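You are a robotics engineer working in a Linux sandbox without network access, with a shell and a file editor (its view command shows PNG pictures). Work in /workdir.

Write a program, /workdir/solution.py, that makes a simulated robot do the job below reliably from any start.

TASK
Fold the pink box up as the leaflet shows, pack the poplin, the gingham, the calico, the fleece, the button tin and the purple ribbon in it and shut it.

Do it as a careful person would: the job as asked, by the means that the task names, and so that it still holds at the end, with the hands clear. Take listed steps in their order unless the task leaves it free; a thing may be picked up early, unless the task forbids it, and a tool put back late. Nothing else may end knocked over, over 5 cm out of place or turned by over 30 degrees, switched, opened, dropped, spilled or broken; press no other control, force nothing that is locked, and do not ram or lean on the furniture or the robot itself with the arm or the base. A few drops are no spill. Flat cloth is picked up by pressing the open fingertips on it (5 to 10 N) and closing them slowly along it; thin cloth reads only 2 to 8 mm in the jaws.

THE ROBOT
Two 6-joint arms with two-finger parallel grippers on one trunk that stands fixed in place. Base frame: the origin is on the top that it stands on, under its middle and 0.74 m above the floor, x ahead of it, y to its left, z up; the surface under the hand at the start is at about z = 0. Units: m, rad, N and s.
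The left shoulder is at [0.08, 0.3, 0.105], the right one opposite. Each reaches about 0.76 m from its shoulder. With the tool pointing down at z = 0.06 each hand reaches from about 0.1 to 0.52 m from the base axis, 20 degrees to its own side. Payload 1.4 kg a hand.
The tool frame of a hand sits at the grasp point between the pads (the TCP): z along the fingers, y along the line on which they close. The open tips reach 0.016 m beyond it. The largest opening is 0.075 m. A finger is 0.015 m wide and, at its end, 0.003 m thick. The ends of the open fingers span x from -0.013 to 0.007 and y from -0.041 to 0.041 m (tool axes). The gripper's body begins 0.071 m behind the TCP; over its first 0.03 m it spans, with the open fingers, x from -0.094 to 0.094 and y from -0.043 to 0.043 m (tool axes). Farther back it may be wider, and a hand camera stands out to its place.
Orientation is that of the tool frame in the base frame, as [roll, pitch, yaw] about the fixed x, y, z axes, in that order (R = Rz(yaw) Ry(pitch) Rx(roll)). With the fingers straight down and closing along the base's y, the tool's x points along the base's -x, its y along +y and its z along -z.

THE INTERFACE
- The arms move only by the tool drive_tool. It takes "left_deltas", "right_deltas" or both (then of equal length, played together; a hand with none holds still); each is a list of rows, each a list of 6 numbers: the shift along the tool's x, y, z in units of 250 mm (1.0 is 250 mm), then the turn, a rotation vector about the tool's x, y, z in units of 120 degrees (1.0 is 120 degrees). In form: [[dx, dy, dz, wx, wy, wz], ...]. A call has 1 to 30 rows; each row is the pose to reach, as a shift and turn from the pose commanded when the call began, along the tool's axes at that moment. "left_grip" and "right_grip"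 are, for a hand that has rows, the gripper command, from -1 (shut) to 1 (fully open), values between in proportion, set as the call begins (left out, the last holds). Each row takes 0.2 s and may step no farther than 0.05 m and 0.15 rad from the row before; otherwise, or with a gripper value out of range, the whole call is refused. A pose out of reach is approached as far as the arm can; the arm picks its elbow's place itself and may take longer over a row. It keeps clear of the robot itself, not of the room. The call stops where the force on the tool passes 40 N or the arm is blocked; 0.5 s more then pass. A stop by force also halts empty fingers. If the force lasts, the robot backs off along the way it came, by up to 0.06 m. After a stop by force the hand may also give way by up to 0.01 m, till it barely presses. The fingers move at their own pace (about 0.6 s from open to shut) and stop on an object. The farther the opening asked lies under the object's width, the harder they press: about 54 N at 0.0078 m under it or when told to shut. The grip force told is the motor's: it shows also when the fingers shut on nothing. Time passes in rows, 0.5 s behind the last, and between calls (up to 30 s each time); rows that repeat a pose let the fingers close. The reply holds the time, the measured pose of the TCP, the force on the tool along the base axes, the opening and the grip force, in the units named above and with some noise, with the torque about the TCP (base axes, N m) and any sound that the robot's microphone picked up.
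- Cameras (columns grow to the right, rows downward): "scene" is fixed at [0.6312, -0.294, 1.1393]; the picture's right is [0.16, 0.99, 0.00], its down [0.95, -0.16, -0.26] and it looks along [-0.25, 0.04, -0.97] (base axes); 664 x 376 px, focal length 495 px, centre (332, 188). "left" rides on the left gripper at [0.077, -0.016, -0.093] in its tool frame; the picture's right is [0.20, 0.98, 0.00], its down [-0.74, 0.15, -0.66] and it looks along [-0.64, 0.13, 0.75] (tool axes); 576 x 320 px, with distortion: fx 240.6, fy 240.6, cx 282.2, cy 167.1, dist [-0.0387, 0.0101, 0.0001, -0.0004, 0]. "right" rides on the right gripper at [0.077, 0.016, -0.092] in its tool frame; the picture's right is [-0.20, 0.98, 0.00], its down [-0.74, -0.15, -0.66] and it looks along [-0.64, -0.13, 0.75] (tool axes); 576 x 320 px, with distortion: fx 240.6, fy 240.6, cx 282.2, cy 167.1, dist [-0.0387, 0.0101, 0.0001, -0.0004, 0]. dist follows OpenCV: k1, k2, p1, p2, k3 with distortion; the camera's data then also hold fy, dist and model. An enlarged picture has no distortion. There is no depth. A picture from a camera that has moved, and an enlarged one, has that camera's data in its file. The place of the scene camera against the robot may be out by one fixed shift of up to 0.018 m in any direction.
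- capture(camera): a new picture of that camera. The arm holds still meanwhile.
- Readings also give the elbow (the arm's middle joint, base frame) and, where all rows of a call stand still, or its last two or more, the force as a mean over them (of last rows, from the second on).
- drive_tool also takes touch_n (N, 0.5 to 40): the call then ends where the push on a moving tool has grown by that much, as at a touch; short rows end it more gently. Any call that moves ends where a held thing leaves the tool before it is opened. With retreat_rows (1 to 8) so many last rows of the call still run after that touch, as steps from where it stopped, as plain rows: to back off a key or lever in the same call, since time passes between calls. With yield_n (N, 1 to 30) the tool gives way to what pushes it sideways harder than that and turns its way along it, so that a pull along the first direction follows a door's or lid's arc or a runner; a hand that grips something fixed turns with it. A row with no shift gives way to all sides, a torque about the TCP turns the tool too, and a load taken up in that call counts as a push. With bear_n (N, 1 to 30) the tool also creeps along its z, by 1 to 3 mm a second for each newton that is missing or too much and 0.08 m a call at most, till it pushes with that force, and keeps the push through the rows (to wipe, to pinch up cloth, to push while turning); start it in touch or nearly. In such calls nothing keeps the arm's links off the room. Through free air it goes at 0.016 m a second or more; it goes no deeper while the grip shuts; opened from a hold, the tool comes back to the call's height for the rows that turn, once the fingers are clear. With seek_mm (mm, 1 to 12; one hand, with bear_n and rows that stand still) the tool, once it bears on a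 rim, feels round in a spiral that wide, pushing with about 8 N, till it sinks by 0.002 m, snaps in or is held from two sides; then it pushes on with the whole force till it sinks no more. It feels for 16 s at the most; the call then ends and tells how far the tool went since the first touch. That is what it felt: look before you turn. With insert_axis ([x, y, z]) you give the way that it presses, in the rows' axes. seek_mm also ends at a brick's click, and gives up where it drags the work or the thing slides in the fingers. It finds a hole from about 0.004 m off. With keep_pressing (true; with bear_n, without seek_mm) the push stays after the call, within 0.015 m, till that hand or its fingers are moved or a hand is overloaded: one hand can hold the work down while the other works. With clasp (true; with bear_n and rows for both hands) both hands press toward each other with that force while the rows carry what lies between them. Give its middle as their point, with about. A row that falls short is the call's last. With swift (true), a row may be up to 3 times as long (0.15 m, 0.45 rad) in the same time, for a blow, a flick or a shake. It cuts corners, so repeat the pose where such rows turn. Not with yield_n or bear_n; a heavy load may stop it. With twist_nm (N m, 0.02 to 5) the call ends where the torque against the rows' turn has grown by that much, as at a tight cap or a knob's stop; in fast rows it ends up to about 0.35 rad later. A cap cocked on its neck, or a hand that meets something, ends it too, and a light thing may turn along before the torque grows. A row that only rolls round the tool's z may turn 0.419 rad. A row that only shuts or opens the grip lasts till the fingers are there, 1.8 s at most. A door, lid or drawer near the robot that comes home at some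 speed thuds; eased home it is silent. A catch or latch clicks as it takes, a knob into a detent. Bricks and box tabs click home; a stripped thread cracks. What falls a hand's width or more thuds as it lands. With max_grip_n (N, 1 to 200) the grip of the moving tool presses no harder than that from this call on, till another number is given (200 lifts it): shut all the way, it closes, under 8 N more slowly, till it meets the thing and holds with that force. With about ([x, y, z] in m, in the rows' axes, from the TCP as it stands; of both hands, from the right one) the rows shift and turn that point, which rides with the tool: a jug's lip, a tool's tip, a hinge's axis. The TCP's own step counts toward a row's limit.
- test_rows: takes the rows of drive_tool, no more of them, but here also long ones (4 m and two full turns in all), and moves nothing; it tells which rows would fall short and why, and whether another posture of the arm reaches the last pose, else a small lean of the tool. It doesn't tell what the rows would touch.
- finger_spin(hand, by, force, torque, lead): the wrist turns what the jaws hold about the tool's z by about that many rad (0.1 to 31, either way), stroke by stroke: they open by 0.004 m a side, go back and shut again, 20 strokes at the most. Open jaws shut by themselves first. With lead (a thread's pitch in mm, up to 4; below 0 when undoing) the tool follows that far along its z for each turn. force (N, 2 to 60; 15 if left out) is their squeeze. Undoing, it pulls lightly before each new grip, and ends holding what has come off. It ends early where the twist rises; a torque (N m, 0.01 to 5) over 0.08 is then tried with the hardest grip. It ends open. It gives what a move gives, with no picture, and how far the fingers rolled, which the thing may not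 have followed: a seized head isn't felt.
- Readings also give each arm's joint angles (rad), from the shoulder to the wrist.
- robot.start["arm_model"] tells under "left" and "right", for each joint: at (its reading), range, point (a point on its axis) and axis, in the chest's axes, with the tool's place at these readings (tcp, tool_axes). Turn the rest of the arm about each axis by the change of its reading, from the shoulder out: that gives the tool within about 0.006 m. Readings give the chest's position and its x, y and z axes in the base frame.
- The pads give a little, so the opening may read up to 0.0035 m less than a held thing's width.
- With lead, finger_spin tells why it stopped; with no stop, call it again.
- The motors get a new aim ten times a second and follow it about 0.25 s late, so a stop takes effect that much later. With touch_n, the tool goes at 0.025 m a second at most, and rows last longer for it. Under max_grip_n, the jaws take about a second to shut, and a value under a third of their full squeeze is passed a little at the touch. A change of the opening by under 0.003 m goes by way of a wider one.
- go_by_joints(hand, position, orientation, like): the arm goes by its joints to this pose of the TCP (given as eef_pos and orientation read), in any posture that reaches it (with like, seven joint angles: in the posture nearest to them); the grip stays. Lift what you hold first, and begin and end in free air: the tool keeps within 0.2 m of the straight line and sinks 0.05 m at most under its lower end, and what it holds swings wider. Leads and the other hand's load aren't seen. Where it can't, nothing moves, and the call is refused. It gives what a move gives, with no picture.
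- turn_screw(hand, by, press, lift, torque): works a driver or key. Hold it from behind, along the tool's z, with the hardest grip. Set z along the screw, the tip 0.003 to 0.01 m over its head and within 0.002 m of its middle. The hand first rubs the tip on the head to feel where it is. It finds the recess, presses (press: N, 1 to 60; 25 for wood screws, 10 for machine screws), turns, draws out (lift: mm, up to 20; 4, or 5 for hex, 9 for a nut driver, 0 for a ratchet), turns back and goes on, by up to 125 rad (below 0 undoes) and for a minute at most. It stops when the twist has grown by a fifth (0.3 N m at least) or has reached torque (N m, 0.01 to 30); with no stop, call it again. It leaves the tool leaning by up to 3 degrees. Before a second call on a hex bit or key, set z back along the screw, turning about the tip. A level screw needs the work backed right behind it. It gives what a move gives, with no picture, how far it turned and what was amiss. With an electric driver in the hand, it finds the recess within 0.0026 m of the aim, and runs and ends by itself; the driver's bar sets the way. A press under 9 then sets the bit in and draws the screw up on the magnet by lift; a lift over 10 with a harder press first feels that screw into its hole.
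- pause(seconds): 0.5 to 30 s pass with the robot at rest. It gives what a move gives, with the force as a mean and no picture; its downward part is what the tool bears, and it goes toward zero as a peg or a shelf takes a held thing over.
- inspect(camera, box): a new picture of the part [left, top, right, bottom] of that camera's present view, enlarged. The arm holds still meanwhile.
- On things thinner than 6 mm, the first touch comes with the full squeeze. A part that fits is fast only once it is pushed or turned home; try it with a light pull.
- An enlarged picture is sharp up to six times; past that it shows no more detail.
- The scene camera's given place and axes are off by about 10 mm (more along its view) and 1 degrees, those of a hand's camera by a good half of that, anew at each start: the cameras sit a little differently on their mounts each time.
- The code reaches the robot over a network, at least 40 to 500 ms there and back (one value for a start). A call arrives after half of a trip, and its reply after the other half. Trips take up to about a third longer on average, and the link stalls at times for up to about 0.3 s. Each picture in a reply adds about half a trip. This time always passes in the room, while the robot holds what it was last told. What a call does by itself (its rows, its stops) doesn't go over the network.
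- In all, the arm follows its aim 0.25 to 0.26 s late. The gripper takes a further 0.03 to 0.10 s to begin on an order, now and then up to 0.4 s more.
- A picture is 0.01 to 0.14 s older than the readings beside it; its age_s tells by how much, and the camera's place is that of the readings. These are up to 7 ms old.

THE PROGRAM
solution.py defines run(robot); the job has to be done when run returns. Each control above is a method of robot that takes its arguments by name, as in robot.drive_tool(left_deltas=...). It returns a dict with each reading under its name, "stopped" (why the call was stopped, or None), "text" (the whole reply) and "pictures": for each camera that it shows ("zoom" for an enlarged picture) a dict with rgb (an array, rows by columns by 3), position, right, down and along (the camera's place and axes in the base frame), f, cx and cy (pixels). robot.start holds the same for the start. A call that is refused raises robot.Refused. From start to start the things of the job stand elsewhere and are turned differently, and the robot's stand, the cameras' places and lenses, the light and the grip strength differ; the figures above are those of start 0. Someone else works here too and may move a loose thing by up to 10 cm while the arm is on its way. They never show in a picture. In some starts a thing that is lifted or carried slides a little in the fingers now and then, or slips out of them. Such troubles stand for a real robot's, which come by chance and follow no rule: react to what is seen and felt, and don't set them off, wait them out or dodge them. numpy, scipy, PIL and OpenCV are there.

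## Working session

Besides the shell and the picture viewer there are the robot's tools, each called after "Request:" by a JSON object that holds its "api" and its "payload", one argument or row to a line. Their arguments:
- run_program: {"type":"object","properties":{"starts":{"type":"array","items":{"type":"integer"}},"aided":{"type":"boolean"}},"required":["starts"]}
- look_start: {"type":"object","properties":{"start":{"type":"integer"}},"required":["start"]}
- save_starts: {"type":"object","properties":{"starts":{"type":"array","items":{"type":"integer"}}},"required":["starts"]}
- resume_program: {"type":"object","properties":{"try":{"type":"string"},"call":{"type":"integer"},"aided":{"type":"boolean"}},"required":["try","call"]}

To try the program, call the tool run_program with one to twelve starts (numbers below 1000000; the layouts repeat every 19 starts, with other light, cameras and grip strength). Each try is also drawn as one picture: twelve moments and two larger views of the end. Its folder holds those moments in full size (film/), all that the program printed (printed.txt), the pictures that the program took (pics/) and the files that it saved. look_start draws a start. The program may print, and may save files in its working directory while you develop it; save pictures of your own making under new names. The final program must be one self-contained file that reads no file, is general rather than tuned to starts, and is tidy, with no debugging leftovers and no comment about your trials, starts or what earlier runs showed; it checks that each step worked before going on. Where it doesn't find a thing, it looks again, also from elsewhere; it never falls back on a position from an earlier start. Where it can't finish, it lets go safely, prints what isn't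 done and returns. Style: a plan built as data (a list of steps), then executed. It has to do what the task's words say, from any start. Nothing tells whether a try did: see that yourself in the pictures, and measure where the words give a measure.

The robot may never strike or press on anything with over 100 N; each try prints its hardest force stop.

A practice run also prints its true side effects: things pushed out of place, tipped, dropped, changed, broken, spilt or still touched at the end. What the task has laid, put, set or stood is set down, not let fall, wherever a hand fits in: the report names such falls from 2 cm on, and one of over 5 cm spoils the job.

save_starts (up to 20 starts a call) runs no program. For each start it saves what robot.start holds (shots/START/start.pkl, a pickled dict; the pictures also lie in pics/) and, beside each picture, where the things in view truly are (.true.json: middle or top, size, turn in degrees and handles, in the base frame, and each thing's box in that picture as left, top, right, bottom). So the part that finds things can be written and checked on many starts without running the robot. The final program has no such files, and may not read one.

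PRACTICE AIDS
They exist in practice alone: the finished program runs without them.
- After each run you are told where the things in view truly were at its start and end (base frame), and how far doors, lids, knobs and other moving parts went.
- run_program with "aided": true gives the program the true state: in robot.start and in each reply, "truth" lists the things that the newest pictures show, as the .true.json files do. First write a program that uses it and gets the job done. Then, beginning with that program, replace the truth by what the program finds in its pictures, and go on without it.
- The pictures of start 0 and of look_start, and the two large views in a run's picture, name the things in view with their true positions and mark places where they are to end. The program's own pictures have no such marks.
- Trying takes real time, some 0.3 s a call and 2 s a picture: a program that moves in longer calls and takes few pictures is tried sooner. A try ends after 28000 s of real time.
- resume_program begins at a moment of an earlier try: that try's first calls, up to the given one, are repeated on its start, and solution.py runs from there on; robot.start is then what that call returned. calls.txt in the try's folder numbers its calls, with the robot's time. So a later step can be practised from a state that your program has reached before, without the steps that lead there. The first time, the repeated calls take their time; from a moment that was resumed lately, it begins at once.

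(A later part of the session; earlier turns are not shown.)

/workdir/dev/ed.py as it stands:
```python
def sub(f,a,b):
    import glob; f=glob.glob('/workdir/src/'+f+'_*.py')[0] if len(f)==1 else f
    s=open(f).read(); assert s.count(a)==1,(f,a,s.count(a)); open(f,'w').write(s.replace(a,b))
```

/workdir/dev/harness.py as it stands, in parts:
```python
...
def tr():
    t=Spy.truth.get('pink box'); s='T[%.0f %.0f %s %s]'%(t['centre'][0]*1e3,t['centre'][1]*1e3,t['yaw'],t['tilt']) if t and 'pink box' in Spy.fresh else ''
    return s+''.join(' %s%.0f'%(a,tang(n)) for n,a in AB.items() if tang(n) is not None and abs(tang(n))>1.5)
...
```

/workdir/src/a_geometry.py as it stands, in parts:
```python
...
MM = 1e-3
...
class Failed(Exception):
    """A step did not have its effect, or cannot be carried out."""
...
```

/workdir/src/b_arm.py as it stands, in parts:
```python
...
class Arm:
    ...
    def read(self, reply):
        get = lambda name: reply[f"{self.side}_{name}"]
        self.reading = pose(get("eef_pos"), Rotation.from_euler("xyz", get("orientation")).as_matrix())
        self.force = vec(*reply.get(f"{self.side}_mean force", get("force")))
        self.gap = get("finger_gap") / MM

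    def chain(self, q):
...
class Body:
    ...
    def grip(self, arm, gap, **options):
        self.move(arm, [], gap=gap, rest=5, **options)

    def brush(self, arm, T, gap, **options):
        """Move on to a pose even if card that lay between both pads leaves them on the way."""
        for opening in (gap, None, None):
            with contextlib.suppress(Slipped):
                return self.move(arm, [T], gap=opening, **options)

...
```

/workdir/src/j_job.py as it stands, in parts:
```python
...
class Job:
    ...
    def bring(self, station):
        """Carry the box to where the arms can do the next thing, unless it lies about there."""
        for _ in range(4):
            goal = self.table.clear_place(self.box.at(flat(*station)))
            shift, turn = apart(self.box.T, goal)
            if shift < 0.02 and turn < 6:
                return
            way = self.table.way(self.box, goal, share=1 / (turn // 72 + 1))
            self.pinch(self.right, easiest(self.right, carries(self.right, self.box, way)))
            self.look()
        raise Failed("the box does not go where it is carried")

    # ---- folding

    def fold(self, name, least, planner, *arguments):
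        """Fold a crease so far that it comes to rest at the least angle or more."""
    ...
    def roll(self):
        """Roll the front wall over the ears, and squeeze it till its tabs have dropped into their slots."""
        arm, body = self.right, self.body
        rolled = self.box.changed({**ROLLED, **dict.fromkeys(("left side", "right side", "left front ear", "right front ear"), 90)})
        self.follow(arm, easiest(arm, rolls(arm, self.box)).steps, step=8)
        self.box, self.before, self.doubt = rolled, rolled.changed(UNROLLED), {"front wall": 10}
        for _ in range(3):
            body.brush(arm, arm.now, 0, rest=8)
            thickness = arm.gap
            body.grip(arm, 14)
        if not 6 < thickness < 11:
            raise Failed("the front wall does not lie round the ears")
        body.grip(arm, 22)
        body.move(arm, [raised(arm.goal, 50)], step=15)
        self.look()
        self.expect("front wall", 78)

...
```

```bash
cd /workdir && cat src/h_shutting.py src/i_items.py; cat dev/harness.py dev/mk.sh dev/st.sh dev/l3.sh dev/l2.sh dev/ed.py dev/off.py
```

```text
# ---------------------------------------------------------------- ways to shut the lid

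# The lid's angle, how far from the lid's middle the inner fingertip stands on it (mm),
# the slant of the jaws' line against the lid, and the outer finger's push on the wing (N).
ASTRIDE = (141, 54, 25)
SQUEEZE_ROWS = ((141, 54, 25, 0), (140, 46, 25, 0.8), (135, 43, 28, 1.3), (132, 37.6, 31, 1.8), (131, 31, 33, 2.2),
                (131, 25.5, 33, 2.5), (134, 25, 33, 2.5))
LOWERING_ROWS = ((141, 26, 33, 2.3), (150, 27, 33, 2), (158, 32, 33, 1.6))
# The lid's angle, the opening of the jaws (mm), the hand's lean, and its push down and to the front (N).
FLAP_ROWS = ((159, 56, 25, 2, 0), (160, 48, 25, 2, -0.3), (161, 41, 25, 2, -0.6), (163, 35, 25, 2, -0.6),
             (167, 35, 25, 2.2, -0.6), (171, 35, 25, 2.2, -0.3), (173, 40, 12, 2.2, 0), (176, 45, 0, 2.2, 0),
             (180, 45, -3, 2.5, 0))


@dataclass
class Cage:
    """How one hand comes astride a wing, presses it in, lowers the lid and leaves."""
    lean: float
    flip: int
    approach: list
    aims: list
    squeeze: list
    lowering: list
    retreat: list

    def __iter__(self):
        return iter(self.approach + self.squeeze + self.lowering)


def lid_frame(box, angle, wall):
    return box.changed({"back wall": wall, "lid": angle - wall}).frames()["lid"]


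def astride(box, lid, s, slant, lean, flip):
    """The orientation of a hand astride a wing, and the corner of the inner fingertip that meets the lid."""
    jaws = flip * lid[:3, :3] @ vec(-s * np.cos(slant * DEG), 0, -np.sin(slant * DEG))
    across = unit(np.cross(jaws, box.T[:3, :3] @ rot(X * lean) @ -Z))
    return np.c_[across, jaws, np.cross(across, jaws)], mm(7 if across @ lid[:3, 2] > 0 else -13, flip * OPEN / 2, 16)


def holds(arm, box):
    """Bear on the front wall from the front, clear of the lid's way."""
    for lean in (30, 35, 40, 45):
        T = box.T @ tip_at(mm(-62, -65, 42.5), rot(X * lean) @ axes_along(-Z, Y), mm(-13, 0, 9))
        yield [T @ pose(mm(0, 0, -40)), T, arm.pressing(T, -Z * 5)]


def cages(arm, box):
    s = -1 if arm.side == "left" else 1
    for lean, flip in itertools.product((0, 10, 20), (-1, 1)):
        def at(angle, x, slant):
            lid = lid_frame(box, angle, 88)
            return tip_at(apply(lid, mm(s * x, 212, 0)), *astride(box, lid, s, slant, lean, flip))

        def pushing(rows):
            return [arm.pressing(at(*row), box.T[:3, :3] @ vec(-s * push, -0.3, -0.3), mm(0, -flip * OPEN / 2, 8))
                    for *row, push in rows]

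        approach = [moved_along(box, at(*ASTRIDE), s * out, 0, up) for out, up in ((18, 25), (18, 2), (0, 0))]
        retreat = [moved_along(box, at(157, 47, 28), s * out, 0, up) for out, up in ((0, 0), (5, 40), (100, 40))]
        yield Cage(lean, flip, approach, [at(*row[:3]) for row in SQUEEZE_ROWS], pushing(SQUEEZE_ROWS),
                   pushing(LOWERING_ROWS), [arm.within_reach(T) for T in retreat])


def swings(arm, box, cage):
    """Hook the inner finger behind the lid's far edge, and draw the lid over till the hand stands astride it."""
    start = box.lid_angle

    def frame(angle):
        return lid_frame(box, angle, min(88, box.angles["back wall"] + 0.55 * (angle - start)))

    for first_lean in range(0, 50, 5):
        def at(angle):
            lid, lean = frame(angle), np.interp(angle, (110, 138), (first_lean, cage.lean))
            R, corner = astride(box, frame(138), 1, 28, lean, cage.flip)
            on_top = np.clip((angle - lean - 85) / 30, 0, 1)
            point = (1 - on_top) * (apply(lid, mm(68, 244, 0)) + R @ TIP) + on_top * apply(lid, mm(63.5, 212, 0))
            return arm.pressing(tip_at(point, R, corner), lid[:3, 2] * 0.7 * min(1, abs(angle - start) / 60))

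        yield ([moved_along(box, at(start), 0, 20, up) for up in (55, 0)]
               + [at(angle) for angle in np.linspace(start, 135, 13)] + [arm.pressing(cage.approach[-1], -1.2 * (Z + box.T[:3, 1]))])


def flap_tucks(arm, box):
    """One fingertip bears on the lid while the jaws shut, so that the other draws the flap in."""
    for tilt, spin in itertools.product((0, 5, -5, 10, -10), (0, 180)):
        def at(angle, gap, lean, force, pull=0):
            R = box.T[:3, :3] @ rot(X * lean) @ rot(Z * spin) @ DOWN @ rot(Y * tilt)
            rear = mm(0, np.sign(R[:, 1] @ box.T[:3, 1]) * gap / 2, 16)
            T = tip_at(apply(lid_frame(box, angle, 90), mm(0, 211, 0)), R, rear)
            return arm.pressing(T, -Z * force - box.T[:3, 1] * pull, rear), gap

        (first, wide), (last, narrow) = at(box.lid_angle, *FLAP_ROWS[0][1:3], 0), at(*FLAP_ROWS[-1][:3], 0)
        yield Strokes([(raised(first, 45), wide), (first, wide)] + [at(*row) for row in FLAP_ROWS]
                      + [at(*FLAP_ROWS[-1][:3], 7, 1.5), (last, narrow), (raised(last, 45), narrow)])


# ---------------------------------------------------------------- the things to pack

THING_HEIGHT, BOARD = 16.5 * MM, 8 * MM
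VIEW_CELL, THING_SPAN = 1.5 * MM, 32     # the pictures are laid out in such cells, a thing's looks in so many each way


def ramp(value, none, full):
    return np.clip((value - none) / (full - none), 0, 1)


def colour_maps(rgb):
    """How much each cell of a view from above looks like each colour. The mat's colour is (120, 150, 133)."""
    r, g, b = cv2.split(blur(rgb, 1))
    total = r + g + b + 30
    red, yellow = (r - g) / total, (g - b) / total
    sharp = rgb.sum(2) + 30
    return {
        "white": ramp(np.hypot(red - 0.012, yellow - 0.022), 0.055, 0.03) * ramp(total, 280, 380),
        "teal": ramp(red, -0.015, -0.04) * ramp(total / cv2.dilate(total, np.ones((35, 35))), 0.62, 0.74),
        "check": ramp(blur(red - 2 * yellow, 1.5), 0.02, 0.06),
        "beige": ramp(np.hypot(red - 0.042, 0.7 * (yellow - 0.074)), 0.03, 0.015),
        "yellow": ramp(yellow, 0.1, 0.15) * ramp(red, 0.11, 0.08),
        "tan": ramp(np.hypot(red - 0.075, yellow - 0.085), 0.04, 0.02),
        "red": ramp(red - yellow, 0.03, 0.09),
        "dark": ramp(total / blur(total, 5), 0.85, 0.6),
        "print": ramp(sharp / cv2.morphologyEx(sharp, cv2.MORPH_CLOSE, np.ones((5, 5))), 0.98, 0.9),
    }


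def patch(x, y, length, width):
    return lambda u, v: (abs(u - x) < length / 2) & (abs(v - y) < width / 2)


def ring(inner, outer, y=0):
    return lambda u, v: (inner <= np.hypot(u, v - y)) & (np.hypot(u, v - y) < outer)


def cloth_looks(colour):
    def border(u, v):
        return patch(0, 0, 88, 54)(u, v) & ~patch(0, 0, 78, 44)(u, v)

    return [(colour, patch(-25, 0, 26, 42), 1), (colour, patch(25, 0, 26, 42), 1), ("white", patch(0, 0, 16, 40), 1),
            (colour, border, -0.6)]


@dataclass(eq=False)
class Thing:
    """A thing to pack. Its looks list colours, the areas (mm) that have them, and below 0 those that don't."""
    name: str
    round: bool
    looks: list
    T: np.ndarray = None        # the middle of its underside, x along its length
    found: bool = False         # whether it has been seen there since it was last handled
    slot: tuple = None          # where in the box it has been put

    def rim(self):
        """Points round the edge of its top."""
        ways = np.array([rot(Z * angle)[:, 0] for angle in range(0, 360, 10)])
        lengths = 22 if self.round else 1 / (abs(ways) / (39, 22, 1)).max(1, keepdims=True)
        return apply(self.T, ways * lengths * MM + Z * THING_HEIGHT)

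    def seen_in(self, picture, middle, reach):
        """Its likeliest pose within reach of a point on the surface that bears it, and how alike it looks there."""
        size = np.int32(2 * (np.broadcast_to(reach, 2) / VIEW_CELL + THING_SPAN))
        corner = middle[:2] - size / 2 * VIEW_CELL
        rgb = picture.from_above(picture.balanced, corner, size, VIEW_CELL, middle[2] + THING_HEIGHT)
        hidden = smoothed((rgb.max(2) < 110) & (np.ptp(rgb, axis=2) < 16), 1, 11)
        colours = {name: np.float32(np.where(hidden, 0.25, image)) for name, image in colour_maps(rgb).items()}
        cells = np.stack(np.meshgrid(*[np.arange(-THING_SPAN, THING_SPAN + 1) * VIEW_CELL / MM] * 2), -1)
        found = []
        for yaw in np.arange(24) * (15 if self.round else 7.5):
            likeness = 1
            for colour, area, weight in self.looks:
                kernel = np.float32(area(*np.moveaxis(cells @ rot(Z * yaw)[:2, :2], -1, 0)))
                share = cv2.matchTemplate(colours[colour], kernel / kernel.sum(), cv2.TM_CCORR)
                likeness = likeness * ((weight < 0) + weight * share)
            _, best, _, cell = cv2.minMaxLoc(likeness)
            found.append((best, yaw, cell))
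        best, yaw, cell = max(found)
        return pose((*(corner + (vec(*cell) + THING_SPAN) * VIEW_CELL), middle[2]), rot(Z * yaw)), best


def things_to_pack():
    return [Thing("poplin", False, cloth_looks("teal")), Thing("gingham", False, cloth_looks("check")),
            Thing("calico", False, cloth_looks("beige")), Thing("fleece", False, cloth_looks("yellow")),
            Thing("button tin", True, [("red", ring(0, 6, 6), 1), ("white", ring(10, 15, 6), 1), ("print", patch(0, -7, 24, 4), 1),
                                      ("print", ring(16, 20), -1)]),
            Thing("purple ribbon", True, [("dark", ring(0, 4.5), 1), ("tan", ring(8, 21), 1), ("tan", ring(23, 28), -0.6)])]


def layouts(things):
    """The ways left to share out the box (mm): two stacks of cloth side by side, and the round things next to them."""
    for side, stacks, row in itertools.product((-58, 58), sorted(set(itertools.permutations((0, 0, 1, 1))))[::-1],
                                               ((-22, 34), (34, -22))):
        slots = [(-side * s, 5, 3 + 16 * stacks[:i].count(s)) for i, s in enumerate(stacks)] + [(side, y, 3) for y in row]
        if all(thing.slot in (None, slot) for thing, slot in zip(things, slots)):
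            yield slots


@dataclass
class Transfer:
    lean: float
    gap: float
    grasp: np.ndarray
    carry: list
    place: np.ndarray

    def __iter__(self):
        return iter([self.grasp, self.place] + self.carry)


def transfers(arm, thing, goal, walls, others):
    """Take a thing across its width, and carry it level to a goal, just over the walls and clear of the others."""
    spins = (0, 35, -35, 70, -70) if thing.round else (0, 180)
    for lean, gap, *turns in itertools.product((0, 10, -10, 20, -20, 30, -30, 40, -40), (62, 52), spins, spins):
        hold = tip_at(Z * (4 + 6 * abs(np.sin(lean * DEG))) * MM, rot(-Y * lean) @ DOWN)
        start, end = [pose(T[:3, 3], (arm.facing(T[:3, 3]) @ DOWN if thing.round else T[:3, :3]) @ rot(Z * turn))
                      for T, turn in zip((thing.T, goal), turns)]
        if ease(arm, [start @ hold, end @ hold]) > 0 and hand_clearance(start @ hold, np.r_[walls, others], gap) > 2 * MM:
            way = [between(start, end, t) for t in np.linspace(0, 1, 8)]
            carry = [raised(T, 51 - T[2, 3] / MM) @ hold for T in way]
            if min(hand_clearance(T, np.r_[walls, others], 52) for T in [end @ hold] + carry) > MM:
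                yield Transfer(lean, gap, start @ hold, carry, end @ hold)


import builtins, pickle, glob, os, traceback, sys
np.set_printoptions(precision=2,suppress=True,linewidth=220)
def log(*a):
    with open('log.txt','a') as f: builtins.print(*[round(float(x),2) if isinstance(x,(float,np.floating)) else x for x in a],file=f)
AB={'left side':'LS','right side':'RS','left front ear':'LFE','right front ear':'RFE','front wall':'FW','wall top':'WT','inner wall':'IW','left back ear':'LBE','right back ear':'RBE','back wall':'BW','lid':'LID','left wing':'LW','right wing':'RW','flap':'FL'}
TN={'left wing':'left lid wing','right wing':'right lid wing','flap':'lid flap'}
class Spy:
    n=0; truth={}; fresh=set(); job=None; k=0
    def __init__(s,robot): s.r=robot; s.start=robot.start; s.Refused=robot.Refused
    def __getattr__(s,k):
        def f(**kw):
            r=getattr(s.r,k)(**kw); Spy.n+=1
            if k=='drive_tool': Spy.fresh=set()
            if r.get('truth'): Spy.truth={**Spy.truth,**{t['name']:t for t in r['truth']}}; Spy.fresh|={t['name'] for t in r['truth']}
            if r.get('stopped'): log('STOP',Spy.n,r['stopped'][:150])
            for l in r['text'].split('\n'):
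                if 'out of reach' in l or 'sound' in l or 'click' in l or 'thud' in l: log('NOTE',Spy.n,l[:200])
            return r
        return f
def tang(n):
    k='pink box '+TN.get(n,n); return Spy.truth[k]['now'] if k in Spy.fresh else None
def tr():
    t=Spy.truth.get('pink box'); s='T[%.0f %.0f %s %s]'%(t['centre'][0]*1e3,t['centre'][1]*1e3,t['yaw'],t['tilt']) if t and 'pink box' in Spy.fresh else ''
    return s+''.join(' %s%.0f'%(a,tang(n)) for n,a in AB.items() if tang(n) is not None and abs(tang(n))>1.5)
def est(b,names=AB):
    return 'E[%.0f %.0f %.1f]'%(*b.T[:2,3]*1e3,yaw_of(b.T))+''.join(' %s%.0f'%(AB[n],b.angles[n]) for n in names)
v1=lambda v:'('+' '.join('%.0f'%x for x in v)+')'
def show(arm,tag='',T=None):
    B=Spy.job.box.T if Spy.job.box else np.eye(4); T=arm.goal if T is None else T
    log('   .',Spy.n,tag,arm.side[0],'tip',v1(apply(inv(B)@arm.now,TIP)*1e3),'lag',v1(B[:3,:3].T@arm.lag(T)),'F',v1(B[:3,:3].T@arm.force),'gap %.1f'%arm.gap,tr())
def draw(box,pic,tag=''):
    im=np.ascontiguousarray(np.clip(pic.rgb,0,255).astype(np.uint8)[...,::-1]); fr=box.frames()
    for n,p in PANELS.items():
        c=in_front(pic.camera,apply(fr[n],p.outline))
        if len(c)>2: cv2.polylines(im,[np.int32(16*pic.project(c)[0])],True,(255,0,0),1,cv2.LINE_AA,4)
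    return im
def pack_pic(p): return dict(rgb=np.clip(p.rgb+.5,0,255).astype(np.uint8),f=p.f,cx=p.centre[0]+.5,cy=p.centre[1]+.5,position=p.camera[:3,3],right=p.camera[:3,0],down=p.camera[:3,1],along=p.camera[:3,2])
def caller(k=2): return sys._getframe(k).f_code.co_name
_fitted=Box.fitted
def _fit(self,pictures,doubt,moved):
    b,share=_fitted(self,pictures,doubt,moved); c=caller(); log(' fit' if c!='check_box' else '  chk',Spy.n,'%.2f'%share,'d%.0f/%.1f'%(apart(b.T,self.T)[0]*1e3,apart(b.T,self.T)[1]),est(b,doubt),'|',tr())
    for i,p in enumerate(pictures): cv2.imwrite('fit_%04d_%d.jpg'%(Spy.n,i),draw(b,p))
    pickle.dump(dict(T=self.T,angles=self.angles,doubt=doubt,moved=moved,by=c,pics=[pack_pic(p) for p in pictures],truth={n:tang(n) for n in AB},things={k:Spy.truth[k] for k in Spy.fresh},out=(b.T,b.angles)),open('fit_%04d.pkl'%Spy.n,'wb'))
    return b,share
Box.fitted=_fit
_mt=Body.move_together
def _move(self,arms,way,*a,**k):
    c=caller(); c=caller(3) if c=='move' else c
    try: _mt(self,arms,way,*a,**k)
    finally:
        if c!='travel':
            if c in globals().get('WATCH',()): self.robot.capture(camera='scene'); self.robot.capture(camera=arms[0].side)
            for arm in arms: show(arm,c)
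Body.move_together=_move
_fa=fit_arm
def fit_arm(arm,pictures,T):
    f=_fa(arm,pictures,T); log(' cal',arm.side,(len(f.fun)-22)//6,np.round(f.x,1),'rms %.2f'%np.sqrt(np.mean(f.fun**2))); return f
_up=Table.update
def _update(self,pictures,box):
    pickle.dump(dict(pics=[pack_pic(p) for p in pictures],T=box.T,angles=box.angles,things=Spy.truth),open('table_%04d.pkl'%Spy.n,'wb'))
    _up(self,pictures,box); log(' edge %.3f'%self.edge); cv2.imwrite('map_%04d.png'%Spy.n,np.dstack([self.bare*255,(self.clearance>0)*255,(self.clearance>.02)*128]).astype(np.uint8).transpose(1,0,2))
Table.update=_update
_si=Thing.seen_in
def _seen(self,picture,middle,reach):
    T,l=_si(self,picture,middle,reach); t=Spy.truth.get(self.name)
    log('  see' if np.max(reach)<.03 else '   .see',Spy.n,self.name,'%.2f'%l,v1(T[:3,3]*1e3),'%.0f'%yaw_of(T),'d',v1((T[:3,3]-middle)[:2]*1e3),'| T',t and (v1(vec(*t['centre'])*1e3),t['yaw'],t['tilt']))
    pickle.dump((self.name,pack_pic(picture),middle,reach,T,l,t),open('see_%04d_%s.pkl'%(Spy.n,self.name[:3]),'wb')); return T,l
Thing.seen_in=_seen
_fi=Failed.__init__
def _failed(self,*a): _fi(self,*a); log('FAILED',Spy.n,caller(),*a)
Failed.__init__=_failed
_ez=easiest
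def easiest(arm,ways,*a):
    n=[0]
    def count():
        for w in ways: n[0]+=1; yield w
    w=_ez(arm,count(),*a); log('  way',getattr(ways,'__name__',''),arm.side,n[0],'%.2f'%ease(arm,w)); return w
def why(arm,Ts): log('# why',[(round(float(arm.slack(T)),2),int(np.argmin(np.minimum(arm.joints(T)-JOINT_LOW,JOINT_HIGH-arm.joints(T))))+1) for T in Ts])
def checkpoint(job,i,name):
    robot=job.body.robot; r=robot.pause(seconds=0.5); job.body.robot=None
    pickle.dump((i,Spy.n,Spy.truth,flatten(job)),open('state_%s_%s.pkl'%(r['clock'],r['right_eef_pos'][0]),'wb')); job.body.robot=robot
    log('==',i,name,'call',Spy.n,'t',r['clock'])
def flatten(job):
    d={k:v for k,v in job.__dict__.items() if k not in('body','left','right','box','table','before','things')}; d['things']=[(t.T,t.slot) for t in job.things]
    return d,job.left.__dict__,job.right.__dict__,job.box.__dict__,{k:v for k,v in job.body.__dict__.items() if k not in('left','right','arms','robot')},{k:v for k,v in job.table.__dict__.items() if k!='cells'}
def restore(robot):
    fs=sorted(glob.glob('/workdir/runs/*/state_*.pkl'),key=lambda f:(abs(float(f.split('state_')[1].split('_')[0])-robot.start['clock'])+100*abs(float(f[:-4].split('_')[-1])-robot.start['right_eef_pos'][0]),-os.path.getmtime(f)))
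    log('resumed',fs[0][14:],robot.start['clock']); return unflatten(fs[0],robot)
def unflatten(f,robot=None):
    i,Spy.n,Spy.truth,(d,l,r,b,bd,tb)=pickle.load(open(f,'rb'))
    def mk(c,d): o=c.__new__(c); o.__dict__.update(d); return o
    job=mk(Job,d); job.left,job.right,job.box,job.body=mk(Arm,l),mk(Arm,r),mk(Box,b),mk(Body,bd); job.table=Table(job.right.foot); job.table.__dict__.update(tb)
    job.before=job.box; job.doubt={}; job.things=things_to_pack()
    for t,(T,sl) in zip(job.things,d.get('things',())): t.T,t.slot,t.found=T,sl,T is not None
    job.body.robot=robot; job.body.left,job.body.right=job.body.arms=job.left,job.right
    return job,i+1
def run(robot):
    robot=Spy(robot)
    job,first=restore(robot) if robot.start.get('clock',0)>1 else (Job(robot),0)
    Spy.job=job
    try:
        for i,step in enumerate(PLAN[:globals().get('LAST',99)+1]):
            if i>=(globals().get('FIRST') or first if first else 0):
                carry_out(job,*step[1:])
                checkpoint(job,i,step[0])
    except Exception: log('Trace',' < '.join('%s:%s'%(f.name,f.lineno) for f in traceback.extract_tb(sys.exc_info()[2])[:0:-1]),traceback.format_exc().splitlines()[-1])
_co=Arm.correct
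def _corr(self,T,share):
    if caller()!='settle': log('   . aim',self.side[0],v1(Spy.job.box.T[:3,:3].T@self.lag(T)))
    _co(self,T,share)
Arm.correct=_corr
#!/bin/bash
cd /workdir; cat src/[a-y]_*.py dev/harness.py $@ > solution.py; python3 -m py_compile solution.py
#!/bin/bash
# st.sh run: failures and last checkpoint of each start
cd /workdir; for d in $(ls -d runs/$1*); do echo "$d: $(grep '^==' $d/log.txt | tail -1)"; awk '/^==/{s=$2+1} /^(FAILED|Trace|STOP)|thud/{print "  ["s+0"] "$0}' $d/log.txt | cut -c1-170 | uniq | tail -${2:-12}; done
#!/bin/bash
V=1 /workdir/dev/lg.sh "$1" | grep -v '^STOP.*left the tool\|  way\|FAILED.*slipped' | sed 's/ \(LS\|RS\|LBE\|RBE\|LFE\|RFE\)-\?[0-9]*//g' | cut -c1-160
#!/bin/bash
V=$V /workdir/dev/lg.sh "$1" 's/ \(LS\|RS\|LFE\|RFE\|FW\|WT\|IW\|LBE\|RBE\)[0-9]*//g; s/ gap 7[45].[0-9]//' | grep -v '  way'
def sub(f,a,b):
    import glob; f=glob.glob('/workdir/src/'+f+'_*.py')[0] if len(f)==1 else f
    s=open(f).read(); assert s.count(a)==1,(f,a,s.count(a)); open(f,'w').write(s.replace(a,b))
exec(open('/workdir/dev/load.py').read())
import os
_h=open('/workdir/dev/harness.py').read(); exec(_h[:_h.index('_fitted=Box.fitted')]); exec(_h[_h.index('def why'):_h.index('def run(')])
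def log(*a): print(*a)
def state(run,call):
    f=[f for f in glob.glob(f'/workdir/runs/{run}*/state_*.pkl') if pickle.load(open(f,'rb'))[1]==call][0]; return unflatten(f)[0]
def why(arm,Ts):
    o=[]
    for T in Ts:
        q=arm.joints(T); m=np.minimum(q-JOINT_LOW,JOINT_HIGH-q); s=arm.slack(T); o.append((round(float(s),2),'post' if s<m.min()-1e-9 else 'J%d'%(m.argmin()+1),len(o)))
    return min(o)
exec(open('/workdir/dev/clash.py').read())
```

```bash
cd /workdir && cat dev/lg.sh; cat dev/x.py; dev/l3.sh 092; for s in 27 39 50; do echo "--- $s"; awk '/^== 9 /{p=1} /^== 11 /{p=0} p' runs/086_start$s/log.txt | grep -v '  way' | sed 's/ \(LS\|RS\|LBE\|RBE\)-\?[0-9]*//g' | cut -c1-150 | tail -n +9; done; grep -n "def wall_strokes" -A14 old/src4/g_folding.py; grep -n "def roll(" -A32 old/src4/j_job.py; grep -n "near = " -B1 -A3 old/src4/g_folding.py
```

```text
#!/bin/bash
# lg.sh [run-glob] [sed script]: the log of a run, without the move lines unless V=1
cd /workdir; for d in $( [ -n "$1" ] && ls -d runs/$1* || ls -dt runs/* | head -1); do echo $d; ( [ -n "$V" ] && cat $d/log.txt || grep -v '^   \.' $d/log.txt ) | sed "$2" | cut -c1-200; done
ATTEMPTS=1; LAST=11
runs/092_start48
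resumed 086_start48/state_662.0_0.3175.pkl 662.0
  chk 359 0.75 d6/0.2 E[358 -406 -171.8] | T[361 -403 -171.0 0] FW48 WT42
   . 360 brush r tip (-2 -126 84) lag (0 -1 0) F (-2 1 0) gap 49.9 T[361 -403 -171.0 0] FW48 WT42
   . 361 brush r tip (-2 -112 84) lag (1 -5 7) F (1 -2 2) gap 49.8 T[361 -403 -171.0 0] FW50 WT53 IW3
   . 362 brush r tip (-2 -97 79) lag (2 -8 10) F (1 -0 3) gap 49.8 T[361 -403 -171.0 0] FW53 WT66 IW5
   . 363 brush r tip (-2 -76 75) lag (2 -9 11) F (1 -2 3) gap 49.8 T[361 -403 -171.0 0] FW69 WT70 IW6
   . 364 brush r tip (-3 -64 64) lag (-0 -6 8) F (-2 0 5) gap 49.8 T[361 -403 -171.0 0] FW85 WT74 IW6
   . 365 brush r tip (-3 -63 53) lag (-2 -2 7) F (-0 -0 4) gap 49.9 T[361 -403 -171.0 0] FW89 WT80 IW8
   . 366 brush r tip (-3 -64 38) lag (-5 2 8) F (-2 1 6) gap 49.9 T[361 -403 -171.0 0] FW91 WT93 IW9
   . 367 brush r tip (-3 -65 32) lag (-7 5 12) F (-1 0 7) gap 49.9 T[361 -403 -171.0 0] FW91 WT98 IW13
   . 368 brush r tip (-3 -59 27) lag (-7 2 18) F (-0 -0 8) gap 37.9 T[361 -401 -171.0 0] FW91 WT98 IW23
   . 369 brush r tip (-3 -57 22) lag (-7 5 16) F (0 -1 8) gap 31.0 T[361 -400 -171.0 0] FW91 WT98 IW29
   . 370 brush r tip (-3 -61 16) lag (-7 3 14) F (-0 -0 8) gap 23.1 T[360 -399 -171.0 0] FW91 WT98 IW50
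   . 371 brush r tip (-2 -61 10) lag (-8 3 17) F (0 0 10) gap 23.4 T[360 -399 -171.0 0] FW91 WT98 IW54
   . 372 brush r tip (-2 -61 11) lag (-2 0 1) F (-0 1 2) gap 23.4 T[360 -399 -171.0 0] FW91 WT98 IW54
   . 373 brush r tip (-3 -56 16) lag (-0 5 5) F (0 -1 3) gap 14.5 T[361 -408 -172.0 2] FW88 WT78 IW90 BW2
   . 374 grip r tip (-3 -58 15) lag (-1 3 4) F (0 -1 3) gap 15.0 T[361 -407 -171.0 0] FW88 WT78 IW89
   . 375 brush r tip (-3 -58 16) lag (-0 -0 1) F (-1 0 -0) gap 8.7 T[362 -409 -171.0 1] FW90 WT71 IW109
   . 376 grip r tip (-2 -58 16) lag (1 0 1) F (-1 -0 0) gap 14.4 T[361 -407 -171.0 0] FW89 WT71 IW98
   . 377 brush r tip (-2 -58 16) lag (0 -0 0) F (-0 0 -0) gap 8.4 T[362 -410 -171.0 1] FW90 WT71 IW109
   . 378 grip r tip (-1 -57 16) lag (1 1 0) F (0 -0 0) gap 14.5 T[361 -407 -171.0 0] FW88 WT75 IW94
   . 379 grip r tip (-2 -57 17) lag (0 1 1) F (-0 -0 1) gap 19.9 T[361 -406 -171.0 0] FW87 WT73 IW85
   . 380 roll r tip (-0 -58 65) lag (2 0 -1) F (-0 -1 0) gap 21.7 T[360 -409 -171.0 0] FW52 WT56 IW62
 fit 384 0.86 d9/0.2 E[357 -410 -172.3] FW53 | T[360 -409 -171.0 0] FW52 WT56 IW62
FAILED 384 expect the front wall stands at 53 degrees
Trace expect:1409 < roll:1510 < carry_out:1773 <run_path>.Failed: the front wall stands at 53 degrees
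--- 27
   . 439 follow r tip (-3 -63 38) lag (-6 3 8) F (-1 0 4) gap 49.8 T[358 -411 -174.0 0] LFE93 RFE93 FW88 WT94 IW10
   . 440 follow r tip (-3 -64 31) lag (-8 6 11) F (1 1 6) gap 49.8 T[358 -411 -174.0 0] LFE91 RFE91 FW88 WT98 IW14
   . 441 follow r tip (-2 -59 24) lag (-7 2 13) F (1 -0 6) gap 39.9 T[357 -407 -174.0 0] LFE91 RFE91 FW88 WT98 IW24
   . 442 follow r tip (-2 -59 12) lag (-6 2 9) F (1 0 5) gap 39.3 T[357 -405 -174.0 0] LFE89 RFE89 FW86 WT93 IW31
STOP 443 stopped in row 2 (right hand): the held thing left the tool; the commanded pose is now the measured one
FAILED 443 move_together something has slipped from the jaws
   . 443 follow r tip (-1 -60 11) lag (0 0 0) F (1 0 -1) gap 27.0 T[355 -408 -174.0 2] LFE89 RFE89 FW86 WT75 IW76
STOP 444 stopped in row 2 (right hand): the held thing left the tool; the commanded pose is now the measured one
FAILED 444 move_together something has slipped from the jaws
   . 444 follow r tip (-1 -60 11) lag (0 0 0) F (-1 -1 0) gap 23.4 T[356 -410 -174.0 2] LFE89 RFE89 FW88 WT80 IW78
   . 445 follow r tip (-1 -64 12) lag (-1 1 -0) F (3 -1 -0) gap 15.0 T[356 -410 -174.0 3] LFE89 RFE89 FW89 WT75 IW95 BW2
STOP 446 stopped in row 2 (right hand): the held thing left the tool; the commanded pose is now the measured one
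FAILED 446 move_together something has slipped from the jaws
   . 446 follow r tip (0 -67 11) lag (0 0 0) F (-1 0 0) gap 12.9 T[355 -408 -174.0 0] LFE90 RFE90 FW89 WT76 IW102
   . 447 grip r tip (0 -68 12) lag (-0 -0 0) F (-0 -0 -0) gap 9.0 T[355 -409 -174.0 0] LFE90 RFE90 FW90 WT78 IW102
   . 448 roll r tip (-0 -68 10) lag (-10 3 22) F (1 0 15) gap 9.0 T[355 -409 -174.0 0] LFE90 RFE90 FW90 WT78 IW102
   . 449 grip r tip (2 -69 2) lag (-8 3 14) F (-1 -0 11) gap 19.8 T[355 -409 -174.0 0] LFE90 RFE90 FW89 WT78 IW100
   . 450 roll r tip (1 -69 13) lag (1 -0 -2) F (-1 0 -0) gap 19.8 T[355 -409 -174.0 0] LFE90 RFE90 FW89 WT78 IW100
   . 451 grip r tip (1 -69 13) lag (1 -1 -2) F (0 0 -0) gap 9.0 T[355 -408 -174.0 0] LFE90 RFE90 FW90 WT79 IW101
   . 452 roll r tip (2 -69 12) lag (-9 2 24) F (-1 0 15) gap 9.0 T[355 -408 -174.0 0] LFE90 RFE90 FW90 WT80 IW100
   . 453 grip r tip (5 -70 2) lag (-5 2 14) F (1 -0 10) gap 20.1 T[355 -408 -174.0 0] LFE90 RFE90 FW89 WT80 IW99
   . 454 roll r tip (1 -68 14) lag (1 -0 -2) F (-2 0 0) gap 20.1 T[355 -408 -174.0 0] LFE90 RFE90 FW89 WT80 IW99
NOTE 455 heard: click, click
   . 455 grip r tip (-0 -69 15) lag (-0 -1 -1) F (-1 0 -0) gap 9.0 T[355 -408 -174.0 0] LFE90 RFE90 FW90 WT81 IW100
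   . 456 roll r tip (0 -69 13) lag (-10 3 25) F (-0 -0 17) gap 9.0 T[355 -408 -174.0 0] LFE90 RFE90 FW90 WT81 IW100
   . 457 grip r tip (3 -69 2) lag (-7 2 14) F (-1 -0 11) gap 19.8 T[355 -408 -174.0 0] LFE90 RFE90 FW89 WT81 IW98
   . 458 roll r tip (1 -68 15) lag (1 -0 -1) F (-0 0 -0) gap 20.1 T[355 -408 -174.0 0] LFE90 RFE90 FW89 WT81 IW98
   . 459 roll r tip (0 -69 59) lag (0 -0 -2) F (-0 -1 -1) gap 20.1 T[355 -408 -174.0 0] LFE90 RFE90 FW89 WT81 IW98
 fit 463 0.80 d0/0.0 E[359 -404 -173.3] | T[355 -408 -174.0 0] LFE90 RFE90 FW89 WT81 IW98
== 10 roll the front wall in call 464 t 918.2
  chk 468 0.88 d1/0.0 E[358 -404 -173.3] | T[355 -408 -174.0 0] LFE90 RFE90 FW89 WT81 IW98
   . 469 settle r tip (-0 -69 72) lag (-0 -0 0) F (0 0 -0) gap 75.0 T[355 -408 -174.0 0] LFE90 RFE90 FW89 WT81 IW98
   . 470 seat_wall r tip (0 -67 39) lag (-25 -6 33) F (0 -0 20) gap 75.0 T[355 -408 -174.0 0] LFE90 RFE90 FW89 WT88 IW91
   . 472 seat_wall r tip (-1 -68 69) lag (-1 1 -3) F (1 0 -1) gap 75.0 T[355 -408 -174.0 0] LFE90 RFE90 FW89 WT89 IW90
 fit 476 0.82 d1/0.2 E[359 -403 -173.0] | T[355 -408 -174.0 0] LFE90 RFE90 FW89 WT89 IW90
--- 39
   . 337 follow r tip (-3 -66 40) lag (-6 0 10) F (-1 0 5) gap 50.2 T[362 -402 -174.0 0] LFE90 RFE93 FW91 WT90 IW9
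   . 338 follow r tip (-2 -67 31) lag (-7 3 12) F (-2 0 9) gap 49.8 T[362 -402 -174.0 0] LFE90 RFE92 FW91 WT98 IW14
   . 339 follow r tip (-1 -59 23) lag (-6 3 13) F (-1 -0 7) gap 39.9 T[362 -399 -173.0 0] LFE90 RFE91 FW91 WT98 IW22
   . 340 follow r tip (-1 -58 12) lag (-4 3 8) F (-1 -0 5) gap 38.4 T[361 -396 -174.0 0] LFE90 RFE91 FW91 WT98 IW29
STOP 341 stopped in row 2 (right hand): the held thing left the tool; the commanded pose is now the measured one
FAILED 341 move_together something has slipped from the jaws
   . 341 follow r tip (0 -60 9) lag (0 0 0) F (-1 0 0) gap 27.0 T[360 -400 -174.0 1] LFE89 RFE89 FW88 WT98 IW54
STOP 342 stopped in row 2 (right hand): the held thing left the tool; the commanded pose is now the measured one
FAILED 342 move_together something has slipped from the jaws
   . 342 follow r tip (0 -60 11) lag (0 0 0) F (0 -0 1) gap 20.9 T[360 -404 -174.0 2] LFE89 RFE89 FW88 WT89 IW72
   . 343 follow r tip (-0 -62 13) lag (-0 3 1) F (0 -1 1) gap 16.7 T[360 -404 -174.0 2] LFE89 RFE89 FW88 WT80 IW86 BW2
STOP 344 stopped in row 2 (right hand): the held thing left the tool; the commanded pose is now the measured one
FAILED 344 move_together something has slipped from the jaws
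   . 344 follow r tip (2 -64 12) lag (0 0 0) F (3 -1 -0) gap 13.3 T[359 -402 -174.0 1] LFE90 RFE90 FW89 WT71 IW102
   . 345 grip r tip (1 -65 11) lag (-0 -1 -0) F (0 0 -0) gap 9.1 T[360 -404 -174.0 0] LFE90 RFE90 FW90 WT76 IW105
NOTE 346 heard: click, click
   . 346 roll r tip (2 -67 4) lag (-8 5 17) F (0 1 9) gap 9.1 T[359 -403 -174.0 0] LFE90 RFE90 FW90 WT81 IW100
   . 347 grip r tip (3 -67 1) lag (-8 4 14) F (0 0 8) gap 20.1 T[359 -403 -174.0 0] LFE90 RFE90 FW89 WT81 IW98
   . 348 roll r tip (1 -68 14) lag (1 1 -2) F (-3 0 0) gap 20.1 T[359 -403 -174.0 0] LFE90 RFE90 FW89 WT81 IW98
   . 349 roll r tip (1 -69 58) lag (1 -0 -3) F (0 0 -1) gap 20.1 T[359 -403 -174.0 0] LFE90 RFE90 FW89 WT81 IW98
 fit 353 0.88 d3/0.3 E[354 -401 -175.1] | T[359 -403 -174.0 0] LFE90 RFE90 FW89 WT81 IW98
== 10 roll the front wall in call 354 t 701.8
  chk 358 0.89 d1/0.1 E[354 -400 -175.0] | T[359 -403 -174.0 0] LFE90 RFE90 FW89 WT81 IW98
   . 359 settle r tip (-0 -69 72) lag (-0 -0 0) F (1 -1 -0) gap 74.9 T[359 -403 -174.0 0] LFE90 RFE90 FW89 WT81 IW98
   . 360 seat_wall r tip (2 -67 39) lag (-24 -5 33) F (3 0 20) gap 74.9 T[359 -403 -174.0 0] LFE90 RFE90 FW90 WT88 IW91
   . 362 seat_wall r tip (0 -70 69) lag (0 -1 -3) F (1 0 0) gap 74.9 T[359 -403 -174.0 0] LFE90 RFE90 FW89 WT88 IW91
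 fit 366 0.90 d1/0.2 E[354 -400 -174.9] | T[359 -403 -174.0 0] LFE90 RFE90 FW89 WT88 IW91
--- 50
   . 327 follow r tip (-3 -64 37) lag (-7 3 6) F (0 1 5) gap 50.0 T[355 -393 -173.0 0] LFE90 RFE92 FW89 WT94 IW9
   . 328 follow r tip (-3 -66 30) lag (-8 5 10) F (-1 0 6) gap 50.2 T[355 -393 -173.0 0] LFE90 RFE92 FW89 WT98 IW14
   . 329 follow r tip (-2 -60 25) lag (-7 2 14) F (-0 -0 6) gap 40.1 T[354 -390 -173.0 0] LFE90 RFE91 FW90 WT98 IW21
STOP 330 stopped in row 2 (right hand): the held thing left the tool; the commanded pose is now the measured one
FAILED 330 move_together something has slipped from the jaws
   . 330 follow r tip (-2 -60 11) lag (0 0 0) F (-0 -1 1) gap 38.9 T[353 -389 -173.0 0] LFE89 RFE89 FW87 WT93 IW35
STOP 331 stopped in row 2 (right hand): the held thing left the tool; the commanded pose is now the measured one
FAILED 331 move_together something has slipped from the jaws
   . 331 follow r tip (1 -61 9) lag (0 0 0) F (-0 -0 -2) gap 27.1 T[351 -392 -173.0 2] LFE89 RFE89 FW87 WT80 IW72
STOP 332 stopped in row 2 (right hand): the held thing left the tool; the commanded pose is now the measured one
FAILED 332 move_together something has slipped from the jaws
   . 332 follow r tip (1 -62 10) lag (0 0 0) F (3 -0 -0) gap 23.7 T[351 -393 -173.0 2] LFE89 RFE89 FW88 WT83 IW75
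STOP 333 stopped in row 2 (right hand): the held thing left the tool; the commanded pose is now the measured one
FAILED 333 move_together something has slipped from the jaws
   . 333 follow r tip (1 -63 12) lag (0 0 0) F (0 1 -0) gap 14.7 T[352 -396 -173.0 1] LFE90 RFE90 FW89 WT72 IW98
STOP 334 stopped in row 2 (right hand): the held thing left the tool; the commanded pose is now the measured one
FAILED 334 move_together something has slipped from the jaws
   . 334 follow r tip (0 -66 12) lag (0 0 0) F (-0 -0 -1) gap 9.0 T[352 -395 -173.0 0] LFE90 RFE90 FW90 WT70 IW110
   . 335 grip r tip (0 -66 12) lag (-0 -0 0) F (0 -0 0) gap 8.6 T[352 -395 -173.0 0] LFE90 RFE90 FW90 WT71 IW110
   . 336 roll r tip (2 -68 7) lag (-9 5 18) F (-0 1 13) gap 8.6 T[351 -395 -173.0 0] LFE90 RFE90 FW90 WT71 IW109
   . 337 grip r tip (3 -69 1) lag (-8 4 12) F (-0 0 9) gap 19.7 T[351 -394 -173.0 0] LFE90 RFE90 FW90 WT75 IW104
   . 338 roll r tip (2 -68 14) lag (2 0 -1) F (-2 0 0) gap 19.5 T[351 -394 -173.0 0] LFE90 RFE90 FW90 WT75 IW103
   . 339 grip r tip (2 -68 15) lag (2 -0 -1) F (0 -0 -0) gap 8.8 T[351 -393 -173.0 0] LFE90 RFE90 FW90 WT76 IW104
   . 340 roll r tip (2 -69 13) lag (-9 4 24) F (-1 0 17) gap 8.8 T[351 -393 -173.0 0] LFE90 RFE90 FW90 WT77 IW104
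STOP 341 stopped in row 1 (right hand): the force on the tool passed its limit at 40 N (the readings are from after the stop); the commanded pose is n
FAILED 341 move_together a move was cut short (stopped in row 1 (right hand): the force on the tool passed its limit at 40 N (the readings are from af
   . 341 grip r tip (7 -69 3) lag (0 0 0) F (-1 0 13) gap 19.9 T[351 -393 -173.0 0] LFE90 RFE90 FW89 WT77 IW102
   . 342 let_go r tip (7 -69 2) lag (-0 -0 -0) F (0 -0 0) gap 39.9 T[351 -393 -173.0 0] LFE90 RFE90 FW89 WT77 IW102
   . 343 let_go r tip (12 -70 49) lag (2 -1 -4) F (-0 -0 -1) gap 39.9 T[351 -393 -173.0 0] LFE90 RFE90 FW89 WT77 IW102
 fit 348 0.89 d3/0.3 E[353 -402 -172.3] FW87 | T[351 -393 -173.0 0] LFE90 RFE90 FW89 WT77 IW102
  chk 352 0.87 d1/0.4 E[353 -403 -171.9] | T[351 -393 -173.0 0] LFE90 FW89 WT77 IW102
   . 353 follow r tip (-1 -68 15) lag (-1 0 -0) F (-0 0 -0) gap 29.6 T[351 -393 -173.0 0] LFE90 FW89 WT77 IW102
   . 354 grip r tip (-0 -68 14) lag (-0 0 -2) F (0 -0 0) gap 9.0 T[351 -394 -173.0 0] LFE90 FW90 WT78 IW102
   . 355 roll r tip (-0 -69 12) lag (-11 4 23) F (1 0 16) gap 9.0 T[351 -394 -173.0 0] LFE90 FW90 WT79 IW102
   . 356 grip r tip (3 -69 1) lag (-8 4 12) F (-1 0 11) gap 19.9 T[351 -394 -173.0 0] LFE90 FW89 WT78 IW100
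   . 357 roll r tip (3 -68 11) lag (3 0 -5) F (0 0 -2) gap 19.9 T[351 -394 -173.0 0] LFE90 FW89 WT78 IW100
   . 358 grip r tip (1 -69 13) lag (1 -0 -2) F (-0 0 -0) gap 9.0 T[351 -394 -173.0 0] LFE90 FW90 WT79 IW101
   . 359 roll r tip (1 -69 10) lag (-10 4 21) F (1 0 16) gap 9.0 T[351 -394 -173.0 0] LFE90 FW90 WT80 IW100
   . 360 grip r tip (5 -70 1) lag (-6 4 12) F (1 -0 10) gap 19.9 T[351 -394 -173.0 0] LFE90 FW89 WT80 IW99
   . 361 roll r tip (4 -69 11) lag (4 -0 -4) F (-1 -0 -0) gap 19.9 T[351 -394 -173.0 0] LFE90 FW89 WT80 IW99
NOTE 362 heard: click, click
   . 362 grip r tip (2 -69 13) lag (2 -1 -3) F (0 0 -0) gap 9.2 T[351 -393 -174.0 0] LFE90 FW90 WT80 IW100
   . 363 roll r tip (1 -70 7) lag (-10 3 18) F (0 1 12) gap 9.2 T[351 -394 -174.0 0] LFE90 FW90 WT81 IW100
   . 364 grip r tip (3 -71 1) lag (-8 2 12) F (-1 0 11) gap 20.2 T[351 -394 -174.0 0] LFE90 FW89 WT80 IW98
   . 365 roll r tip (3 -71 10) lag (3 -2 -5) F (2 -0 -1) gap 20.2 T[351 -394 -174.0 0] LFE90 FW89 WT80 IW98
   . 366 roll r tip (1 -69 57) lag (1 -1 -3) F (1 -1 -0) gap 20.2 T[351 -394 -174.0 0] LFE90 FW89 WT80 IW98
 fit 370 0.85 d1/0.2 E[353 -402 -172.5] | T[351 -394 -174.0 0] LFE90 FW89 WT80 IW98
== 10 roll the front wall in call 371 t 665.7
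  chk 375 0.82 d2/0.6 E[350 -402 -171.8] | T[351 -394 -174.0 0] LFE90 FW89 WT80 IW98
   . 376 settle r tip (-0 -69 72) lag (-0 0 -0) F (1 -1 1) gap 74.5 T[351 -394 -174.0 0] LFE90 FW89 WT80 IW98
   . 377 seat_wall r tip (1 -66 38) lag (-25 -2 31) F (2 -0 19) gap 74.3 T[351 -394 -174.0 0] LFE90 FW90 WT89 IW90
   . 379 seat_wall r tip (-1 -69 69) lag (-1 -0 -3) F (2 -1 -2) gap 74.5 T[351 -394 -174.0 0] LFE90 FW89 WT89 IW90
 fit 383 0.88 d1/0.1 E[353 -401 -172.4] | T[351 -394 -174.0 0] LFE90 FW89 WT89 IW90
203:def wall_strokes(arm, box):
204-    for lean, flip in itertools.product(LEANS, (-1, 1)):
205-        T = moved_along(box, on_panel(box, "front wall", 0, 14, 5 + lean, flip), 0, 3.3, 0)
206-        yield [raised(T, 45), T, arm.pressing(raised(T, -8), -Z * 13)]
207-
208-
209-def presses(arm, point, force, jaws):
210-    """Come from above, and push down on a point with the fingertips, the jaws' line along a direction."""
211-    for lean, flip in itertools.product(LEANS, (1, -1)):
212-        T = tip_at(point, axes_along(-Z, flip * np.cross(jaws, Z)) @ rot(Y * lean), mm(-3, 0, 16))
213-        yield [raised(T, 30), arm.pressing(T, -Z * 2), arm.pressing(T, -Z * force), T, raised(T, 30)]
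214-
215-
216-def back_wall_bends(arm, box, top=78):
217-    """Tip the tray over the flat back wall, which then stands off the table with the lid."""
215:    def roll(self):
216-        """Roll the front wall over the ears, and stroke it down with a light grip till both tabs have clicked."""
217-        arm, body = self.right, self.body
218-        rolled = self.box.changed({**ROLLED, **dict.fromkeys(("left side", "right side", "left front ear", "right front ear"), 90)})
219-        above, high, low = easiest(arm, wall_strokes(arm, rolled), 0.03)
220-        if self.box.angles["front wall"] < 75:
221-            self.follow(arm, easiest(arm, rolls(arm, self.box)).steps, step=8)
222-        else:
223-            self.follow(arm, [(above, 30), (high, 30)], step=15)
224-        self.box, self.before, self.doubt = rolled, rolled.changed(UNROLLED), {"front wall": 10}
225-        for squeeze in (5, 8, 12):
226-            with contextlib.suppress(Slipped):
227-                body.grip(arm, 0, max_grip_n=squeeze)
228-                if not 6 < arm.gap < 13:
229-                    raise Failed("the front wall does not lie round the ears")
230-                body.move(arm, [low], step=6, rest=5)
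231-            body.grip(arm, 20, max_grip_n=200)
232-            body.move(arm, [high], step=15)
233-            if body.clicks >= 2:
234-                break
235-        else:
236-            raise Failed("the front wall's tabs have not clicked home")
237-        body.move(arm, [above], step=15)
238-        self.before, self.doubt = rolled, {}
239-        self.look()
240-
241-    def seat_wall(self):
242-        """Press the rolled wall down till its top lies level."""
243-        arm, body = self.right, self.body
244-        above, *down, touch, clear = easiest(arm, presses(arm, apply(self.box.T, mm(0, -66, 42)), 22, self.box.T[:3, 0]))
245-        self.come_to_box(arm, above, OPEN)
246-        body.settle(arm, above)
247-        body.move(arm, down, step=6, rest=1)
```

```bash
cd /workdir && python3 - <<'E'
exec(open('dev/ed.py').read())
sub('b','''        self.gap = get("finger_gap") / MM
''','''        self.gap, self.squeeze = get("finger_gap") / MM, get("grasp_force")
''')
sub('dev/harness.py',"'gap %.1f'%arm.gap,tr())","'gap %.1f/%.1f'%(arm.gap,arm.squeeze),tr())")
sub('j','''        for _ in range(3):
            body.brush(arm, arm.now, 0, rest=8)
            thickness = arm.gap
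            body.grip(arm, 14)
        if not 6 < thickness < 11:
            raise Failed("the front wall does not lie round the ears")
        body.grip(arm, 22)
''','''        for _ in range(4):
            body.brush(arm, arm.now, 0, rest=8)
            thickness = arm.gap
            body.grip(arm, 13)
            if thickness < 11:
                break
        if not 6 < thickness < 11:
            raise Failed("the front wall does not lie round the ears")
        for squeeze in (2, 3, 4, 5, 6, 7):
            body.brush(arm, arm.goal, 0, rest=12, max_grip_n=squeeze)
            body.grip(arm, 13, max_grip_n=200)
        body.grip(arm, 22)
''')
E
dev/mk.sh dev/x.py
```

```text
(no output)
```

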